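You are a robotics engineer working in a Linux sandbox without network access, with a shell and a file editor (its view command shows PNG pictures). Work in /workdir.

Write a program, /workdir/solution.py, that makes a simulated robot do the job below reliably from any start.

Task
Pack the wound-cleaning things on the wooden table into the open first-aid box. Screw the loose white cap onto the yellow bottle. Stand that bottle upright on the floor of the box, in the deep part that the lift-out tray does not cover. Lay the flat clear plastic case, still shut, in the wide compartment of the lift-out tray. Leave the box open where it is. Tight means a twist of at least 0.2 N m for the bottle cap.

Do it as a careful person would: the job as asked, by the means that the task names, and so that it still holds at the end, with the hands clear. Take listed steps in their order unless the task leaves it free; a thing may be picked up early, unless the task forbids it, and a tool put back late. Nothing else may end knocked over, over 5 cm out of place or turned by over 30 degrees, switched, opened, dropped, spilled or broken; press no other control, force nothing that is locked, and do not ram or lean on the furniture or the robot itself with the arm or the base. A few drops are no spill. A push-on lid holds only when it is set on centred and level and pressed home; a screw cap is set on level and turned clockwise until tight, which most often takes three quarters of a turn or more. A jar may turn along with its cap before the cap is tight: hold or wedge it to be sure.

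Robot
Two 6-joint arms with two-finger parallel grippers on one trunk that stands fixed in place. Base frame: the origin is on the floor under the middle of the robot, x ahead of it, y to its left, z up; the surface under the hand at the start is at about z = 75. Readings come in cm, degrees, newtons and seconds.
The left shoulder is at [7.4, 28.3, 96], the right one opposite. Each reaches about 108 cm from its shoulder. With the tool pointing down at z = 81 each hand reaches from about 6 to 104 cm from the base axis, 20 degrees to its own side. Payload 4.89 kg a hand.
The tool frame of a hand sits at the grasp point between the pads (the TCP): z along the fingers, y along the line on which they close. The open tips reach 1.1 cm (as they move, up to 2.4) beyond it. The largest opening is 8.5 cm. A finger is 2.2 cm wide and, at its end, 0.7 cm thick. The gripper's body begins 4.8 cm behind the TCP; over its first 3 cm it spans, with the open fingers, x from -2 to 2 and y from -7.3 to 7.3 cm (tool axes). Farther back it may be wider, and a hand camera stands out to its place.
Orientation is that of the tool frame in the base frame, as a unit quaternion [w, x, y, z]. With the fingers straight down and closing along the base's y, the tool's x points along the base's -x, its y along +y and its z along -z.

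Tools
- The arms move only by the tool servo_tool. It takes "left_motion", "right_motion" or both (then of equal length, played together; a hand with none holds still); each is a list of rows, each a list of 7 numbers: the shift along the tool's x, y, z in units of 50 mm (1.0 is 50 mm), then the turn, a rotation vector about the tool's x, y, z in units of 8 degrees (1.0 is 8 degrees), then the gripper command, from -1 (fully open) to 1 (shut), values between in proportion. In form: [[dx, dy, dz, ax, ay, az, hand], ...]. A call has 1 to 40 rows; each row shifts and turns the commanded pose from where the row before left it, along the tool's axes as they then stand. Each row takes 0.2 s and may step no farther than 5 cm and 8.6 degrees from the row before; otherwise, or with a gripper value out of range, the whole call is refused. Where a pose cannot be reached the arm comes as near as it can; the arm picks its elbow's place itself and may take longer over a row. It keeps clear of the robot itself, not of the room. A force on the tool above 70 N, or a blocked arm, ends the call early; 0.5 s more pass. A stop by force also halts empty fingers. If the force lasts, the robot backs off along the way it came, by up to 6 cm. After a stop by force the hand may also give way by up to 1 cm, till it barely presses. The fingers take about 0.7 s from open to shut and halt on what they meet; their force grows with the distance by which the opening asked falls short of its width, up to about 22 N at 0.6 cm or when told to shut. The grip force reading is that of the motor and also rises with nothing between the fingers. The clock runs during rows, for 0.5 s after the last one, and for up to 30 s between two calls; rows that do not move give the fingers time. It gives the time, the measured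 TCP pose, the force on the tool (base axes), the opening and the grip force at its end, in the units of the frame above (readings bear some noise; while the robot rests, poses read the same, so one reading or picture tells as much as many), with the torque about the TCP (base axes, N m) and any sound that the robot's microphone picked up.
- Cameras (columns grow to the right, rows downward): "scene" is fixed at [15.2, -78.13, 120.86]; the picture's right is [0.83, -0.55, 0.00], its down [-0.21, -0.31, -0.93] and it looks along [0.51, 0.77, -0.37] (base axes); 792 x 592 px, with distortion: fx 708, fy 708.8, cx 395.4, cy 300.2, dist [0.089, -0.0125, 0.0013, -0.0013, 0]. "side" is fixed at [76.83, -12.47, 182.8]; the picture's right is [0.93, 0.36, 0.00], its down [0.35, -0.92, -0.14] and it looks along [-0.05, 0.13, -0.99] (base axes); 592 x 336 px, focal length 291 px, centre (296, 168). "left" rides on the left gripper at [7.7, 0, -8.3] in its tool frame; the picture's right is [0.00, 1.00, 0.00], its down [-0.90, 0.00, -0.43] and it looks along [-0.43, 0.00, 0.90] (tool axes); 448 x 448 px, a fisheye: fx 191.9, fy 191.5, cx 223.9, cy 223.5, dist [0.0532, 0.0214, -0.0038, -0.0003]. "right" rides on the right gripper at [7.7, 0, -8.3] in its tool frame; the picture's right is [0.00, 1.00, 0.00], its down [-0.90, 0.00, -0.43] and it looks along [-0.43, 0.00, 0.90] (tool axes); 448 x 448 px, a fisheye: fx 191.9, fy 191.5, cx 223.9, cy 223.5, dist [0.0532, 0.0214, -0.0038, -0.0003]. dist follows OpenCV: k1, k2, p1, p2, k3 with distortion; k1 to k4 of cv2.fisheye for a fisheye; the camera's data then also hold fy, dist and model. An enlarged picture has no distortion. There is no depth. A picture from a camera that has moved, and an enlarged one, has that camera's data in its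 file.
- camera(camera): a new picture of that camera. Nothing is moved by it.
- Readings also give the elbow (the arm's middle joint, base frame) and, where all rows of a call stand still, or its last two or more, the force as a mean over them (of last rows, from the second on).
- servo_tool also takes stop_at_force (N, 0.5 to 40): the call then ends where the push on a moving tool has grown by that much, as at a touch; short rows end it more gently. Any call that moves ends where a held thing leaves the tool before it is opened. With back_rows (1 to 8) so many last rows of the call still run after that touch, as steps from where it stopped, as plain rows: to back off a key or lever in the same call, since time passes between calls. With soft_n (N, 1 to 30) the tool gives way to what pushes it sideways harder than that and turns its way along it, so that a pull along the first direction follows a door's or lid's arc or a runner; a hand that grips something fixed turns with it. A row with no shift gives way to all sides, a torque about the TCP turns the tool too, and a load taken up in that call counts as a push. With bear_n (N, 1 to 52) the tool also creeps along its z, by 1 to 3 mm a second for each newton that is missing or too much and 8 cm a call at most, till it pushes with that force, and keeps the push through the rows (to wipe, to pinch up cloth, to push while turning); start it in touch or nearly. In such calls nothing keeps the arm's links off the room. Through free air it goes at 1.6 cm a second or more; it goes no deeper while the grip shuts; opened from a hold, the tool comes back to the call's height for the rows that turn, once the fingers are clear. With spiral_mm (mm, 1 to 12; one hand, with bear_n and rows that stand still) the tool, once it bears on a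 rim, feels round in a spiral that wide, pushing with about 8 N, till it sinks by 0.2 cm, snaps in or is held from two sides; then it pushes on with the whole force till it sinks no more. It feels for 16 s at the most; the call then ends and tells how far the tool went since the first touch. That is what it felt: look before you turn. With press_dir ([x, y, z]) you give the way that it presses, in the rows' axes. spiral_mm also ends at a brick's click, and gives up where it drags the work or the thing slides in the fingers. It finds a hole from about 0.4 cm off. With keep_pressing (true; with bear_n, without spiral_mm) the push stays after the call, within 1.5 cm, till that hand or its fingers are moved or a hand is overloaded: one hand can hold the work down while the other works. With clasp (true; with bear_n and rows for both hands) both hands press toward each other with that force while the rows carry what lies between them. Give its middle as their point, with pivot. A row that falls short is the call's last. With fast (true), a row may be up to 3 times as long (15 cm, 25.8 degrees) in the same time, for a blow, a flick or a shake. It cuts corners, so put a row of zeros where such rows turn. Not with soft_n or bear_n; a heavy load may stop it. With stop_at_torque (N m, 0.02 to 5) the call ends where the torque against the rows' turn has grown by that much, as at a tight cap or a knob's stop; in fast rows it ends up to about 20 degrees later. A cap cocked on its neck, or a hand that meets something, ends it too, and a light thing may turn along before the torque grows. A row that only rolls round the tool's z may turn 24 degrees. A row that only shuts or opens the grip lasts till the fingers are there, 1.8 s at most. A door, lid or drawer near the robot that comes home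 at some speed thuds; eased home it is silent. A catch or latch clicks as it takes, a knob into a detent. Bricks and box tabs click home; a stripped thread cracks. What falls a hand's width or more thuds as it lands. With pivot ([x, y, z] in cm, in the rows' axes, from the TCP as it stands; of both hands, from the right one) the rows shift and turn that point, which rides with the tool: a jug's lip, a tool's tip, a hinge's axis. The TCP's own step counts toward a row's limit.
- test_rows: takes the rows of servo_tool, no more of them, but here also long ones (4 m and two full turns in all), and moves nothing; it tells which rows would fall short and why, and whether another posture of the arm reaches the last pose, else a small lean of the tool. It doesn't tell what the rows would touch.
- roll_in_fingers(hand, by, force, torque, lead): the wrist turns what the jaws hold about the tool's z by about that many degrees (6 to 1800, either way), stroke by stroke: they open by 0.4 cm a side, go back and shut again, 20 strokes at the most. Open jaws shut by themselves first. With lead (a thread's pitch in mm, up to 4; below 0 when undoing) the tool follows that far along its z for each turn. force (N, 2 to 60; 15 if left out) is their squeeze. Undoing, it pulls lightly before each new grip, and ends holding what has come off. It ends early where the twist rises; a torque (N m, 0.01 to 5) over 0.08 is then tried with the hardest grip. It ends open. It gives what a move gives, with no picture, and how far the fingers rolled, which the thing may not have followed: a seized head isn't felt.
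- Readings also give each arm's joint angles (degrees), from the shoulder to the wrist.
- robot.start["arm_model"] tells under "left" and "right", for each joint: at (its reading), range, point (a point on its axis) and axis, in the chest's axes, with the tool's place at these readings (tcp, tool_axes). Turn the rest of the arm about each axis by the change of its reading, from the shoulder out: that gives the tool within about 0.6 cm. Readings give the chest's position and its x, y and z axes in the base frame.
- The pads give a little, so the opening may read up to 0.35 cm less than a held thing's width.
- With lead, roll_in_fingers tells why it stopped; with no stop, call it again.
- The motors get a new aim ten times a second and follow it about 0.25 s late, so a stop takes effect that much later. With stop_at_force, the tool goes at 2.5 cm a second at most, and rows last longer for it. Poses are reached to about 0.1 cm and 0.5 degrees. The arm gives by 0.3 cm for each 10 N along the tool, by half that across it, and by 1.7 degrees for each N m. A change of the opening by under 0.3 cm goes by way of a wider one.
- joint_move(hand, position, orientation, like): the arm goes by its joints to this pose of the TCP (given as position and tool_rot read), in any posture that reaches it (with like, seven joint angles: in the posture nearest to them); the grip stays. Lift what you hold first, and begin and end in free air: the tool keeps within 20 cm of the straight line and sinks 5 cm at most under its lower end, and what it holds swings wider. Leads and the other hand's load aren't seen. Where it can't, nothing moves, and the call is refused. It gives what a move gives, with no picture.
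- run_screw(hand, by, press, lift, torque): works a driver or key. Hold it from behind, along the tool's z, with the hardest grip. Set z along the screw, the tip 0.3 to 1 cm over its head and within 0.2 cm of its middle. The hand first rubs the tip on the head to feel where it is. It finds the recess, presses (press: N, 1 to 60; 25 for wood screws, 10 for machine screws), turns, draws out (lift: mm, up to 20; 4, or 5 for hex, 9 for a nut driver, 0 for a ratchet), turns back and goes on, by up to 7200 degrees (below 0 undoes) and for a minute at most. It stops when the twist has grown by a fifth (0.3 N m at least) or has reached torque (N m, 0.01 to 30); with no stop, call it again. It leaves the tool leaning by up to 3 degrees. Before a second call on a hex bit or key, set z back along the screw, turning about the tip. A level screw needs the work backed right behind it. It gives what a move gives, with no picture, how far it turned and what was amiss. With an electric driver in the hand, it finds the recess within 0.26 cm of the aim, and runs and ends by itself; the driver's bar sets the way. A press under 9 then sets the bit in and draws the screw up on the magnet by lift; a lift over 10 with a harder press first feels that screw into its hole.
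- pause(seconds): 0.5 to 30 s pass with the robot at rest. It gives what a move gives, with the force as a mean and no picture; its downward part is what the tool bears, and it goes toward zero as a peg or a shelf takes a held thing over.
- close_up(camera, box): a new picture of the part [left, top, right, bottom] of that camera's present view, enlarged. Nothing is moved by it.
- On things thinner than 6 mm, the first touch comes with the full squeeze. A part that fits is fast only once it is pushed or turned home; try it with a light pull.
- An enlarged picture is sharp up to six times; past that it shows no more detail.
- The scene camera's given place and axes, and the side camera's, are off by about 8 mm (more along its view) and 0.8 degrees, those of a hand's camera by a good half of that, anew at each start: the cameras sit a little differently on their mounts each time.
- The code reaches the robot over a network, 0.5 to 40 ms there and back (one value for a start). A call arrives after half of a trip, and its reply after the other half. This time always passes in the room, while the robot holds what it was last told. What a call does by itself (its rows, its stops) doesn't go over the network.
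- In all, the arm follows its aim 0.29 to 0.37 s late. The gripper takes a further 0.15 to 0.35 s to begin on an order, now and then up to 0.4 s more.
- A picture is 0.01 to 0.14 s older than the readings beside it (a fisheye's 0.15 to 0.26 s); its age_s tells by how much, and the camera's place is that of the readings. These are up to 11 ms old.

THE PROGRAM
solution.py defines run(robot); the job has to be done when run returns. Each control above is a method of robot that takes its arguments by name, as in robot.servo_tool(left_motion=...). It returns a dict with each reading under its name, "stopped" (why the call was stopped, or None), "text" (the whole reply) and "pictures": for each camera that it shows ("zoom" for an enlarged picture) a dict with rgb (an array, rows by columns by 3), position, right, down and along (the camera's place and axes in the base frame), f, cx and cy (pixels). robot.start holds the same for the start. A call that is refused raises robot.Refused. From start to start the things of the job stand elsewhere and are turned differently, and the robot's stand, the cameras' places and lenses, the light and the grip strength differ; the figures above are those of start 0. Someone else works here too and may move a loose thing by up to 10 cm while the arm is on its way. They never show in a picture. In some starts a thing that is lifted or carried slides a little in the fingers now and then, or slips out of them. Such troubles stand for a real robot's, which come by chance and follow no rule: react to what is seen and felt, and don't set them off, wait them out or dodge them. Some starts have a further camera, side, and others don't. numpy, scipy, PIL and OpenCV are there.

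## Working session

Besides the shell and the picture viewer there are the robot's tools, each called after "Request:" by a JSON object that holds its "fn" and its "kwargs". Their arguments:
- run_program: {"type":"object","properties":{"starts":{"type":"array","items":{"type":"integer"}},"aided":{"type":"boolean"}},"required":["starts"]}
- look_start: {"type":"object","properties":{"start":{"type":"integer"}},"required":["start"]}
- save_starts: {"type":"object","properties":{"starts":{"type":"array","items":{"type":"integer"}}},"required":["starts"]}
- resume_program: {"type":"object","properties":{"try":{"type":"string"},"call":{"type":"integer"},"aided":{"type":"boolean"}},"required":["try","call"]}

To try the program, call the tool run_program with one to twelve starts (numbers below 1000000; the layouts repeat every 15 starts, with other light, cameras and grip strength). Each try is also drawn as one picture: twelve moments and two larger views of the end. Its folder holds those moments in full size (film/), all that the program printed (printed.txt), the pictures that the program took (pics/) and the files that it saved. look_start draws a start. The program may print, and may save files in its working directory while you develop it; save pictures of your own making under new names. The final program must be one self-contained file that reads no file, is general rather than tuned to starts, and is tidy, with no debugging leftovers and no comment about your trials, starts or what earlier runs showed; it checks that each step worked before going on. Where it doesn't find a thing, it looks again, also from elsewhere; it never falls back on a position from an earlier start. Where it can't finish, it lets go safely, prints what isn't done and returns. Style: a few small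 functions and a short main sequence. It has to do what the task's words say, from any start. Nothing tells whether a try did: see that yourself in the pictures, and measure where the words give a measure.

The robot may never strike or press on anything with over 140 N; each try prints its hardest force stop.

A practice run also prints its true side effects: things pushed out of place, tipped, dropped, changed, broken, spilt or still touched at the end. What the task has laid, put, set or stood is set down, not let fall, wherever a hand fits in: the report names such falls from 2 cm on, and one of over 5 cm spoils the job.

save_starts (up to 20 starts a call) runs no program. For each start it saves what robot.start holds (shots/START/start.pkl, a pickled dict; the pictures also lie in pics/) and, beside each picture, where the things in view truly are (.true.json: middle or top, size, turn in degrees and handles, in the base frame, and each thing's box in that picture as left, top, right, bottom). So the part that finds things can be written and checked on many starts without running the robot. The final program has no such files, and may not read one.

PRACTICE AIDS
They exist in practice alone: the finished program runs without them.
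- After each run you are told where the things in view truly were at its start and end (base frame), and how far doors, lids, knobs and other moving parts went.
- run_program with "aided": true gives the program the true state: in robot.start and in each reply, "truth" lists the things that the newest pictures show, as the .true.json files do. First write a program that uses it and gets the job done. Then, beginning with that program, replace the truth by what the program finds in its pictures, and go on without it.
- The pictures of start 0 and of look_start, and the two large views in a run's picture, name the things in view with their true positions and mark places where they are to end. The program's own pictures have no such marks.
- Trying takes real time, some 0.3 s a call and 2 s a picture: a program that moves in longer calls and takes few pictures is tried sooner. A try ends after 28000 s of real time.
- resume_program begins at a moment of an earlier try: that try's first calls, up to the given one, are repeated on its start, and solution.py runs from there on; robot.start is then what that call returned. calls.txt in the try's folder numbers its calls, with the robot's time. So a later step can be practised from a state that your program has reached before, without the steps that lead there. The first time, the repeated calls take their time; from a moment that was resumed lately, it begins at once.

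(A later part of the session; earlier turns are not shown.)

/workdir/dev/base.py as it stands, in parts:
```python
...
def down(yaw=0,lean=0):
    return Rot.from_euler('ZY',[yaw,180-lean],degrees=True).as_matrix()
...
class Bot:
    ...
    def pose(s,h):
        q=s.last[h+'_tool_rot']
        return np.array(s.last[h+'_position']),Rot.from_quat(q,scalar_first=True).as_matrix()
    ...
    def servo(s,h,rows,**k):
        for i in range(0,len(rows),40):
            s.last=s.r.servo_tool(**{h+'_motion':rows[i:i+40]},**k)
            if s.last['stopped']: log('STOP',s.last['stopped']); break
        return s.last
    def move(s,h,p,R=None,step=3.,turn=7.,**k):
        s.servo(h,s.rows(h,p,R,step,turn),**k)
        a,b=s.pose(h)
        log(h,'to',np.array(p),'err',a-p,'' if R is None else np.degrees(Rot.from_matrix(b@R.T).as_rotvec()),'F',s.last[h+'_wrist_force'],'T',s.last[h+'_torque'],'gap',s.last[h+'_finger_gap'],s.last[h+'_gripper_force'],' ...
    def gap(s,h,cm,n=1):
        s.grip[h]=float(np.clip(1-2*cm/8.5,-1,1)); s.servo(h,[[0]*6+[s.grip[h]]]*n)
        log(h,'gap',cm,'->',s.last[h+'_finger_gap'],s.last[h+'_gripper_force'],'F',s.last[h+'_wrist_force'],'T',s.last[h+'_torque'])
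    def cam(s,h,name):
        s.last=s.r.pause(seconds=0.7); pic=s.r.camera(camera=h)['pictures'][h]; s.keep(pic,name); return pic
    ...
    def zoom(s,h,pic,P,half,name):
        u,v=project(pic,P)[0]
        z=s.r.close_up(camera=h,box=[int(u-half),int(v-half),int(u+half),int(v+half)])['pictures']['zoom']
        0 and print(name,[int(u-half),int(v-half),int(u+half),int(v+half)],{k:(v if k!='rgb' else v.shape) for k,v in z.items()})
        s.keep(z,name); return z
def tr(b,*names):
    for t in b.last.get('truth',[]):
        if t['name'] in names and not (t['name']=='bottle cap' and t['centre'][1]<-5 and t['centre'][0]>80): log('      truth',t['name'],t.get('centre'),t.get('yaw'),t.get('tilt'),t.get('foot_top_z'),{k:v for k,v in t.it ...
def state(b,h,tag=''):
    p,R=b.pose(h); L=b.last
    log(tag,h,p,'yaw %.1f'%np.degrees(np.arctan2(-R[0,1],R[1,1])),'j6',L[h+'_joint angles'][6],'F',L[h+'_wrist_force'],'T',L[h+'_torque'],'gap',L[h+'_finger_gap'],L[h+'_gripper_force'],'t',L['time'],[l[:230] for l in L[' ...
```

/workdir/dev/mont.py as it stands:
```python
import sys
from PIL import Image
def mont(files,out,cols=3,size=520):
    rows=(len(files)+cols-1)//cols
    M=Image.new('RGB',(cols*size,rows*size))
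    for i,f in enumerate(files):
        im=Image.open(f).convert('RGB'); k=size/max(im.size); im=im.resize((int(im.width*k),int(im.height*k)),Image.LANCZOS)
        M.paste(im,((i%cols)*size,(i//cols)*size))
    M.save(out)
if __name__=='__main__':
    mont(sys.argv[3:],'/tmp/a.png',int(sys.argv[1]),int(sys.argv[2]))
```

Request:
{"fn": "run_program", "kwargs": {"starts": [0], "aided": true}}

```text
start 0: the program ran to its end; ended at 94 s after 55 calls; force stops 0; side effects: antiseptic bottle is still touched; antiseptic bottle/cap is still touched; picture: runs/008_start0/film.png
truly, at the start (base frame, cm): antiseptic bottle middle [54.8, 4.3, 79.7], turned -70.0 degrees; first-aid box well top [90.6, 8.3, 75.3], turned -89.0 degrees; clear plastic case middle [64.7, -42.4, 76.1], turned -71.0 degrees; wide tray well top [90.3, 21.4, 81.8], turned -89.0 degrees; bottle cap middle [62.0, 22.9, 75.9], turned -90.0 degrees; long wrapped bandage middle [61.6, -1.6, 76.2]; paper scrap middle [67.8, -13.3, 75.4]; iodine swab sachet middle [67.0, -23.1, 75.8]; long gauze roll middle [76.9, 34.0, 76.3]; alcohol swab sachet middle [67.5, -22.5, 75.2]; alcohol swab sachet middle [64.6, -27.3, 75.2]; torn foil wrapper middle [71.2, -6.9, 75.3]; short gauze roll middle [80.2, 29.2, 76.4]; short wrapped bandage middle [77.1, -15.5, 76.3]; torn paper sleeve middle [74.1, -3.6, 75.4]; plaster tape roll middle [84.7, 35.0, 76.2], turned 132.0 degrees
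truly, at the end (base frame, cm): antiseptic bottle middle [45.2, 11.8, 79.8], turned -71.0 degrees; first-aid box well top [90.6, 8.3, 75.3], turned -89.0 degrees; clear plastic case middle [64.7, -42.4, 76.1], turned -71.0 degrees; wide tray well top [90.3, 21.4, 81.8], turned -89.0 degrees; bottle cap middle [45.3, 11.7, 83.9], turned -29.0 degrees; long wrapped bandage middle [61.6, -1.6, 76.2]; torn foil wrapper middle [71.2, -6.9, 75.3]; torn paper sleeve middle [74.1, -3.6, 75.4]; paper scrap middle [67.8, -13.3, 75.4]; long gauze roll middle [76.9, 34.0, 76.3]; short gauze roll middle [80.2, 29.2, 76.4]; paper scrap middle [83.7, 0.4, 75.3]; alcohol swab sachet middle [67.5, -22.5, 75.2]; iodine swab sachet middle [67.0, -23.1, 75.8]; short wrapped bandage middle [77.1, -15.5, 76.3]; alcohol swab sachet middle [64.6, -27.3, 75.2]
truly, parts that move: clear case lid turns from 0 (shut) to 95 (open) degrees: -0 at the start, -0 to -0 on the way, -0 at the end
```

```bash
cd /workdir/runs/008_start0; sed 's/ {}//; s/truth antiseptic//; s/truth bottle//' log.txt | tail -n +13 | cut -c1-300 ;  python3 ../../dev/mont.py 3 450 over_z.png rover.png rover_z.png ron_z.png rend_z.png scene.png
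```

```text
right to [49.5   4.21 92.  ] err [-0.01  0.03 -0.07] [ 0.11 -0.02 -0.2 ] F [-0.1, 0.0, 0.2] T [-0.01, -0.01, -0.02] gap 8.49 0.0 t 26.4
right to [49.5   4.21 79.  ] err [-0.03 -0.06  0.09] [-0.06 -0.29 -0.04] F [0.2, -0.6, 0.0] T [0.02, 0.02, -0.01] gap 8.49 0.0 t 28.4
right to [45.4  11.31 79.  ] err [ 0.04 -0.08  0.06] [0.23 0.12 0.23] F [-0.3, 0.0, -0.6] T [-0.01, 0.01, 0.01] gap 8.49 0.1 t 30.1
right gap 0 -> 4.22 22.0 F [-0.1, -1.3, 0.4] T [0.0, 0.0, -0.03]
       bottle [45.1, 11.9, 79.8] -70.0 0 [75.0, 84.5]
       cap [62.0, 22.9, 75.9] -90.0 0 [75.0, 76.8]
[19.9, 48.2, 0.0, 101.3, 111.1, 16.3, 50.6]
left to [62.  22.9 77.9] err [-0.04 -0.03  0.06] [-0.    0.   -0.03] F [0.3, -1.0, 0.0] T [-0.03, 0.01, 0.01] gap 5.54 0.0 t 34.1
left gap 0 -> 2.74 22.1 F [-0.3, 0.2, -0.4] T [0.01, -0.02, 0.01]
left to [62.  22.9 92. ] err [ 0.08  0.   -0.03] [-0.    0.   -0.13] F [-0.3, 0.4, -0.4] T [-0.02, -0.01, -0.03] gap 2.74 21.8 t 37.6
left to [45. 12. 92.] err [-0.07  0.07  0.02] [-0.1   0.06  0.25] F [0.9, -0.1, 0.0] T [-0.01, 0.02, 0.0] gap 2.74 21.6 t 40.6
left to [45.  12.  88.3] err [0.07 0.01 0.03] [-0.1   0.06  0.25] F [-0.5, -1.2, 0.2] T [0.04, 0.02, -0.02] gap 2.74 21.1 t 42.0
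       bottle [45.1, 11.9, 79.7] -70.0 0 [75.0, 84.5]
       cap [45.1, 12.1, 86.3] -27.0 0 [85.4, 87.2]
STOP stopped in row 7 (left hand): the force on the tool changed by as much as was asked; the commanded pose now lies on the row's line, as far along as the tool got
left to [45. 12. 85.] err [ 0.09 -0.02  2.47] [-0.1   0.06  0.25] F [0.8, 0.8, 0.4] T [0.0, 0.01, 0.0] gap 2.74 21.8 t 46.5
 left [45.09 11.98 87.47] yaw 120.3 j6 141.9 F [0.8, 0.8, 0.4] T [0.0, 0.01, 0.0] gap 2.74 21.8 t 46.5 ["stopped in row 7 (left hand): the force on the tool changed by as much as was asked; the commanded pose now lies on the row's line, as far along as the tool got"]
       bottle [45.1, 11.9, 79.7] -70.0 0 [75.0, 84.5]
       cap [45.1, 12.0, 85.4] -27.0 0 [84.5, 86.3]
 left [45.13 11.94 87.45] yaw 120.3 j6 141.9 F [-2.1, 0.3, 8.4] T [-0.06, 0.03, 0.02] gap 2.74 21.7 t 48.7 []
       bottle [45.1, 11.9, 79.7] -70.0 0 [75.0, 84.5]
       cap [45.1, 12.0, 85.4] -27.0 0 [84.5, 86.3]
STOP stopped in row 2 (left hand): it sank and bears again, or is held from two sides; the commanded pose is now the measured one
 left [45.06 11.78 86.25] yaw 119.7 j6 142.1 F [1.0, 0.7, 0.8] T [-0.08, 0.05, 0.01] gap 2.74 22.0 t 53.7 ['the left tool went since the first touch: [-0.04, -0.16, -1.17]', 'stopped in row 2 (left hand): it sank and bears again, or is held from two sides; the commanded pose is now the measured one'
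       bottle [45.0, 11.9, 79.8] -70.0 0 [75.0, 84.5]
       cap [45.1, 11.9, 84.2] -27.0 0 [83.3, 85.1]
 left [45.01 11.76 86.21] yaw 72.0 j6 94.3 F [-1.6, 0.6, 4.9] T [-0.03, 0.0, 0.03] gap 2.74 21.9 t 57.2 []
       bottle [45.1, 11.9, 79.7] -70.0 0 [75.0, 84.5]
       cap [45.1, 11.8, 84.2] -75.0 0 [83.3, 85.1]
 left [45.05 11.79 86.19] yaw 23.5 j6 45.9 F [-3.4, 0.5, 3.4] T [-0.06, 0.08, 0.02] gap 2.74 21.8 t 59.4 []
       bottle [45.1, 11.9, 79.8] -70.0 0 [75.0, 84.5]
       cap [45.1, 11.8, 84.1] -123.0 1 [83.2, 85.0]
 left [45.05 11.84 86.15] yaw -24.1 j6 -1.9 F [-3.4, 3.4, 6.1] T [-0.05, 0.06, 0.05] gap 2.74 21.8 t 61.7 []
       bottle [45.1, 11.9, 79.8] -70.0 1 [75.0, 84.5]
       cap [45.1, 11.8, 84.1] -171.0 1 [83.2, 85.0]
 left [45.09 11.87 86.13] yaw -72.0 j6 -49.8 F [-2.7, 3.3, 6.4] T [-0.04, 0.14, 0.06] gap 2.74 21.6 t 63.9 []
       bottle [45.1, 11.8, 79.8] -70.0 1 [75.0, 84.6]
       cap [45.1, 11.8, 84.1] 141.0 1 [83.1, 85.0]
 left [45.1  11.85 86.09] yaw -120.1 j6 -97.8 F [-0.4, 4.7, 4.4] T [-0.01, 0.08, 0.01] gap 2.74 21.9 t 66.1 []
       bottle [45.1, 11.8, 79.8] -70.0 1 [75.0, 84.6]
       cap [45.0, 11.9, 84.0] 93.0 1 [83.1, 85.0]
 left [45.17 11.8  86.03] yaw -168.3 j6 -146.0 F [0.3, 3.0, 5.4] T [0.07, 0.11, 0.0] gap 2.74 21.8 t 68.3 []
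       bottle [45.0, 11.9, 79.8] -70.0 1 [75.0, 84.5]
       cap [45.1, 11.9, 84.0] 45.0 1 [83.0, 84.9]
left gap 4.5 -> 4.5 0.0 F [-0.4, -0.1, -0.4] T [0.04, 0.02, 0.02]
left gap 0 -> 2.71 21.7 F [1.2, 1.7, 0.1] T [0.12, -0.04, 0.01]
 left [45.08 11.82 85.86] yaw 11.9 j6 34.4 F [1.2, 1.7, 0.1] T [0.12, -0.04, 0.01] gap 2.71 21.7 t 73.8 []
       bottle [45.1, 11.9, 79.8] -70.0 1 [75.0, 84.5]
       cap [45.1, 11.9, 84.0] 45.0 0 [83.1, 84.9]
 left [45.1  11.82 85.85] yaw -12.1 j6 10.2 F [-0.8, 1.8, 5.5] T [0.03, 0.03, 0.03] gap 2.71 22.1 t 76.1 []
       bottle [45.1, 11.9, 79.8] -70.0 1 [75.0, 84.5]
       cap [45.2, 11.9, 83.9] 21.0 1 [83.0, 84.9]
 left [45.12 11.78 85.83] yaw -36.3 j6 -13.8 F [-1.6, 1.5, 5.5] T [-0.02, 0.02, 0.11] gap 2.71 22.3 t 78.3 []
       bottle [45.1, 11.9, 79.8] -70.0 1 [75.0, 84.5]
       cap [45.2, 11.8, 83.9] -3.0 1 [83.0, 84.9]
STOP stopped in row 6 (left hand): the torque grew by the amount asked; the commanded pose is now the measured one
 left [45.11 11.78 85.83] yaw -54.5 j6 -32.2 F [0.8, -0.1, 0.6] T [-0.07, 0.01, -0.09] gap 2.71 21.4 t 80.3 ['stopped in row 6 (left hand): the torque grew by the amount asked; the commanded pose is now the measured one']
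       bottle [45.1, 11.9, 79.8] -70.0 1 [75.0, 84.6]
       cap [45.2, 11.8, 83.9] -22.0 1 [83.0, 84.9]
 left [45.16 11.76 85.83] yaw -57.5 j6 -35.3 F [0.5, 0.1, 0.0] T [-0.07, -0.1, 0.37] gap 2.71 22.2 t 82.2 []
       bottle [45.1, 11.8, 79.8] -71.0 1 [75.0, 84.6]
       cap [45.3, 11.7, 83.9] -25.0 1 [83.0, 84.9]
   right T [0.01, 0.05, -0.4]
 left [45.16 11.76 85.83] yaw -61.4 j6 -39.2 F [-0.3, -0.2, 0.2] T [-0.02, -0.03, 0.36] gap 2.71 21.6 t 84.0 []
       bottle [45.2, 11.8, 79.8] -71.0 1 [75.0, 84.6]
       cap [45.3, 11.7, 83.9] -29.0 1 [83.0, 84.9]
   right T [-0.01, 0.05, -0.38]
 left [45.14 11.78 85.84] yaw -65.4 j6 -43.2 F [0.1, -0.4, -0.5] T [-0.01, 0.01, 0.43] gap 2.74 21.7 t 85.8 []
       bottle [45.2, 11.8, 79.8] -71.0 1 [75.0, 84.6]
       cap [45.3, 11.7, 83.9] -29.0 1 [83.0, 84.9]
   right T [0.04, -0.02, -0.42]
 left [45.15 11.78 85.83] yaw -69.6 j6 -47.4 F [-0.9, 0.0, -0.1] T [-0.03, 0.02, 0.35] gap 2.74 22.2 t 87.6 []
       bottle [45.2, 11.8, 79.8] -71.0 1 [75.0, 84.6]
       cap [45.3, 11.7, 83.9] -29.0 1 [83.0, 84.9]
   right T [0.01, -0.03, -0.37]
 left [45.13 11.79 85.83] yaw -73.5 j6 -51.3 F [-0.3, 1.3, 0.0] T [-0.07, 0.07, 0.27] gap 2.72 21.6 t 89.5 []
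       bottle [45.1, 11.8, 79.8] -71.0 1 [75.0, 84.6]
       cap [45.3, 11.7, 83.9] -29.0 1 [83.0, 84.9]
   right T [0.08, -0.04, -0.3]
 left [45.15 11.79 85.83] yaw -77.5 j6 -55.3 F [-0.8, -0.2, 1.2] T [-0.01, 0.05, 0.31] gap 2.72 21.8 t 91.3 []
       bottle [45.2, 11.8, 79.8] -71.0 1 [75.0, 84.6]
       cap [45.3, 11.7, 83.9] -29.0 1 [83.0, 84.9]
   right T [0.05, -0.03, -0.34]
```

View /tmp/a.png

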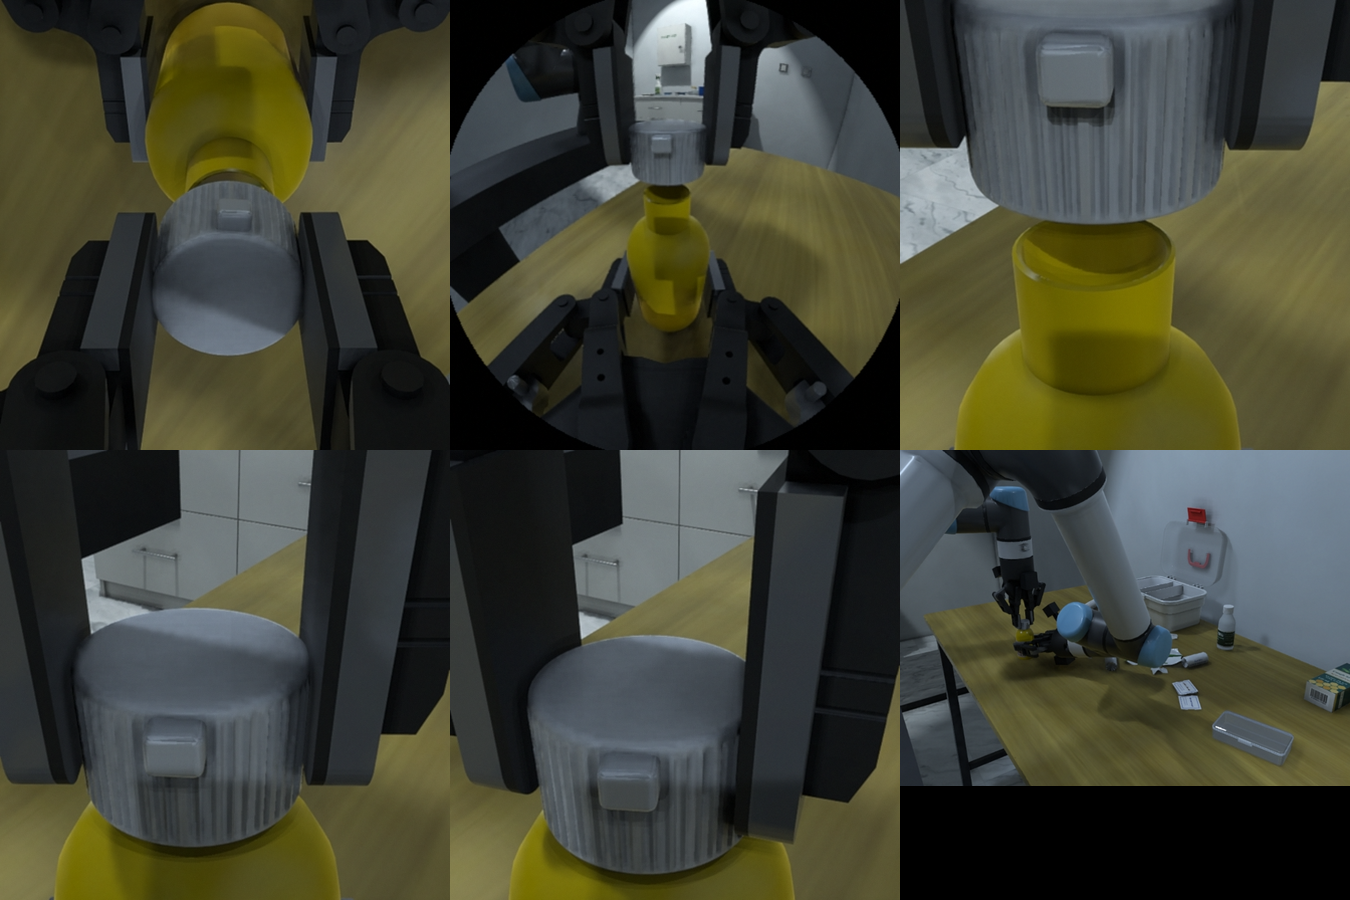

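```bash
cd /workdir; cat > /tmp/e3.py <<'EOF'
def run(robot):
    b=Bot(robot); h='left'; N=('clear plastic case','clear case lid','lift-out tray','first-aid box')
    T={t['name']:t for t in robot.start['truth']}
    c=np.array(T['clear plastic case']['centre']); cy=T['clear plastic case']['yaw']; W=np.array([45,10.,0]); G=np.array(T['wide tray well']['top'])
    for g in (8.5,6.5,4.3,2.8):
        b.gap(h,g); b.move(h,(45,30,78.5),down(0,0),4); b.move(h,(45,30,75),down(0,0),0.2,stop_at_force=3); b.servo(h,[[0]*6+[b.grip[h]]]*4,bear_n=3); state(b,h)
        b.move(h,(45,30,79),down(0,0))
    b.move(h,(50,35,100),down(0,0),4); b.gap(h,8.5)
    r='right'; yaw=(cy+90)%180-90
    b.move(r,(*c[:2],90),down(yaw,0),4); b.move(r,(*c[:2],77.5),down(yaw,0)); b.gap(r,0); b.move(r,(*c[:2],84),down(yaw,0)); tr(b,*N)
    p=b.cam(r,'rheld'); b.zoom(r,p,(*c[:2],84),130,'rheld_z')
    b.move(r,W+(0,0,84),down(0,0)); b.move(r,W+(0,0,78.2),down(0,0)); b.move(r,W+(0,0,76.5),down(0,0),.2,stop_at_force=3); b.gap(r,8.5); b.move(r,W+(0,0,92),down(0,0)); b.move(r,(50,-25,100),down(0,0),4); tr(b,*N)
    R=down(1,12); tip=W+(0,0,76.9)
    b.move(h,tip-R[:,2]*1.8+(0,0,10),R); b.move(h,tip-R[:,2]*1.8,R); b.gap(h,0); tr(b,*N)
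    b.move(h,tip-R[:,2]*1.8+(0,0,13),R); p=b.cam(h,'lheld'); b.zoom(h,p,W+(-1,0,90.7),110,'lheld_z'); tr(b,*N)
    g=np.array([G[0],G[1],90])-R[:,2]*1.8
    b.move(h,g,R); b.move(h,g-(0,0,2),R); p=b.cam(h,'lover'); b.zoom(h,p,(G[0]-1,G[1],88),110,'lover_z'); tr(b,*N)
    b.move(h,g-(0,0,7),R,.2,stop_at_force=3); state(b,h); p=b.cam(h,'lin'); b.zoom(h,p,(G[0]-1,G[1],86),110,'lin_z'); tr(b,*N)
    b.move(h,b.pose(h)[0]+(0,0,0.1),R); b.gap(h,7.3); state(b,h); tr(b,*N)
    b.move(h,g+(0,0,3),R); p=b.cam(h,'ldone'); b.zoom(h,p,(G[0],G[1],84),90,'ldone_z'); tr(b,*N); b.cam('scene','scene')
EOF
cat dev/base.py /tmp/e3.py > solution.py
```

```text
(no output)
```

Request:
{"fn": "run_program", "kwargs": {"starts": [6], "aided": true}}

```text
start 6: the program ran to its end; ended at 100 s after 59 calls; force stops 0; side effects: aid tray is still touched; picture: runs/009_start6/film.png
truly, at the start (base frame, cm): antiseptic bottle middle [80.7, 21.1, 79.7], turned -77.0 degrees; first-aid box well top [95.6, 8.3, 75.3], turned -89.0 degrees; clear plastic case middle [61.0, -41.6, 76.1], turned 102.0 degrees; wide tray well top [95.3, 21.4, 81.8], turned -89.0 degrees; bottle cap middle [67.0, 22.9, 75.9], turned -90.0 degrees; long gauze roll middle [81.9, 34.0, 76.3]; short gauze roll middle [85.2, 29.2, 76.4]; plaster tape roll middle [89.7, 35.0, 76.2], turned 132.0 degrees; long wrapped bandage middle [66.6, -1.6, 76.2]; plaster tape roll middle [90.4, 30.8, 76.2], turned 132.0 degrees; paper scrap middle [72.8, -13.3, 75.4]; iodine swab sachet middle [72.0, -23.1, 75.8]; alcohol swab sachet middle [72.5, -22.5, 75.2]; lift-out tray middle [95.4, 19.4, 83.1], turned -89.0 degrees; alcohol swab sachet middle [69.6, -27.3, 75.2]; torn foil wrapper middle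 [76.2, -6.9, 75.3]
truly, at the end (base frame, cm): antiseptic bottle middle [80.7, 21.1, 79.7], turned -77.0 degrees; first-aid box well top [95.5, 8.3, 75.3], turned -89.0 degrees; clear plastic case middle [44.5, 0.8, 76.1], turned 173.0 degrees; wide tray well top [95.0, 21.4, 92.1], turned -89.0 degrees; lift-out tray middle [95.0, 19.4, 93.4], turned -89.0 degrees; first-aid box lid middle [108.8, 14.2, 94.1], turned to 97.3 degrees (shut 0.0, open 90.0); first-aid box middle [95.6, 13.9, 80.2], turned -89.0 degrees; red carry handle middle [110.1, 14.2, 91.1], turned to 0.5 degrees (shut 0.0, open 90.0); red latch middle [108.4, 14.2, 105.6], turned to 70.0 degrees (shut 0.0, open 70.0); plaster tape roll middle [90.4, 30.8, 76.2], turned 132.0 degrees; short gauze roll middle [85.2, 29.2, 76.4]; plaster tape roll middle [89.7, 35.0, 76.2], turned 132.0 degrees; long gauze roll middle [81.9, 34.0, 76.3]; paper scrap middle [88.7, 0.4, 75.3]; alcohol swab sachet middle [69.6, -27.3, 75.2]; iodine swab sachet middle [72.0, -23.1, 75.8]
truly, parts that move: clear case lid turns from 0 (shut) to 95 (open) degrees: -0 at the start, -0 to -0 on the way, -0 at the end; first-aid box lid turns from 0 (shut) to 90 (open) degrees: 96.8 at the start, 96.8 to 97.3 on the way, 97.3 at the end; red carry handle turns from 0 (shut) to 90 (open) degrees: 0.4 at the start, 0.4 to 0.5 on the way, 0.5 at the end; red latch turns from 0 (shut) to 70 (open) degrees: 70.1 at the start, 70 to 70.1 on the way, 70 at the end
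```

```bash
cd /workdir/runs/009_start6; sed 's/ {}//; s/truth //; s/stopped in row.*//' log.txt | grep -v -E "^(left|right) to|STOP" | cut -c1-200 ;  python3 ../../dev/mont.py 3 500 rheld_z.png lheld_z.png lover_z.png lin_z.png ldone_z.png lover.png
```

```text
left gap 8.5 -> 8.53 0.1 F [0.1, 0.7, -0.6] T [0.0, -0.03, 0.0]
 left [45.11 29.97 76.09] yaw -0.0 j6 -2.1 F [-0.2, -0.3, 3.9] T [0.01, 0.01, -0.04] gap 8.53 0.0 t 9.4 []
left gap 6.5 -> 6.52 0.0 F [0.8, 0.3, -0.3] T [-0.01, 0.0, 0.05]
 left [45.13 30.09 76.74] yaw -0.0 j6 -2.2 F [-1.0, 0.3, 3.0] T [0.02, 0.01, -0.01] gap 6.52 0.0 t 17.4 []
left gap 4.3 -> 4.3 0.2 F [-0.1, 0.0, -0.4] T [-0.01, 0.01, 0.02]
 left [44.91 29.9  77.19] yaw -0.0 j6 -2.0 F [0.0, -0.6, 2.6] T [0.0, 0.01, 0.0] gap 4.3 0.0 t 25.0 []
left gap 2.8 -> 2.83 0.1 F [0.0, 0.5, 0.7] T [-0.01, -0.02, -0.05]
 left [45.01 30.11 77.37] yaw -0.0 j6 -2.2 F [-0.3, -1.6, 1.8] T [0.02, 0.01, -0.05] gap 2.83 0.1 t 32.5 []
left gap 8.5 -> 8.51 0.2 F [0.4, -0.3, 0.5] T [0.02, -0.01, 0.0]
right gap 0 -> 6.57 34.8 F [0.7, -0.1, -0.4] T [0.01, 0.01, 0.01]
      clear plastic case [60.8, -41.3, 82.8] 102.0 0 [81.7, 84.0]
      clear case lid [60.8, -41.3, 84.4] None None None {'handles': [[64.1, -40.6, 84.1]], 'moves': 'turns', 'axis': [0.21, -0.98, 0.0], 'pivot': [57.7, -42.0, 84.0], 'now': -0.0, 'shut_open': [0.0, 9
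right gap 8.5 -> 8.51 0.1 F [-0.1, -0.8, 0.0] T [0.0, -0.01, 0.01]
      clear plastic case [44.5, 0.8, 76.1] 173.0 0 [75.0, 77.3]
      clear case lid [44.4, 0.8, 77.8] None None None {'handles': [[44.9, 4.1, 77.4]], 'moves': 'turns', 'axis': [0.99, -0.12, 0.0], 'pivot': [44.1, -2.4, 77.3], 'now': -0.0, 'shut_open': [0.0, 95.0]}
left gap 0 -> 0.0 28.3 F [-0.4, -0.5, -0.1] T [0.01, -0.01, 0.0]
      clear plastic case [44.5, 0.8, 76.1] 173.0 0 [75.0, 77.3]
      clear case lid [44.4, 0.8, 77.8] None None None {'handles': [[44.9, 4.1, 77.4]], 'moves': 'turns', 'axis': [0.99, -0.12, 0.0], 'pivot': [44.1, -2.4, 77.3], 'now': -0.0, 'shut_open': [0.0, 95.0]}
      clear plastic case [44.5, 0.8, 76.1] 173.0 0 [75.0, 77.3]
      clear case lid [44.4, 0.8, 77.8] None None None {'handles': [[44.9, 4.1, 77.4]], 'moves': 'turns', 'axis': [0.99, -0.12, 0.0], 'pivot': [44.1, -2.4, 77.3], 'now': -0.0, 'shut_open': [0.0, 95.0]}
      clear plastic case [44.5, 0.8, 76.1] 173.0 0 [75.0, 77.3]
      lift-out tray [95.4, 19.4, 83.1] -89.0 0 [81.4, 84.8]
      first-aid box [95.7, 13.9, 80.2] -89.0 0 [75.0, 85.5]
 left [94.94 21.32 84.87] yaw 1.2 j6 6.0 F [-0.1, 0.1, -0.1] T [-0.03, 0.01, 0.0] gap 0.0 27.9 t 87.0 []
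      clear plastic case [44.5, 0.8, 76.1] 173.0 0 [75.0, 77.3]
      lift-out tray [95.4, 19.4, 83.1] -89.0 0 [81.4, 84.8]
      first-aid box [95.7, 13.9, 80.2] -89.0 0 [75.0, 85.5]
left gap 7.3 -> 7.48 0.2 F [0.1, -0.3, -0.9] T [0.0, 0.01, -0.01]
 left [94.92 21.32 84.93] yaw 1.1 j6 6.0 F [0.1, -0.3, -0.9] T [0.0, 0.01, -0.01] gap 7.48 0.2 t 95.2 []
      clear plastic case [44.5, 0.8, 76.1] 173.0 0 [75.0, 77.3]
      lift-out tray [95.2, 19.2, 83.6] -89.0 1 [81.9, 85.4]
      first-aid box [95.6, 13.9, 80.2] -89.0 0 [75.0, 85.5]
      clear plastic case [44.5, 0.8, 76.1] 173.0 0 [75.0, 77.3]
      lift-out tray [95.0, 19.4, 93.4] -89.0 1 [91.7, 95.2]
      first-aid box [95.6, 13.9, 80.2] -89.0 0 [75.0, 85.5]
```

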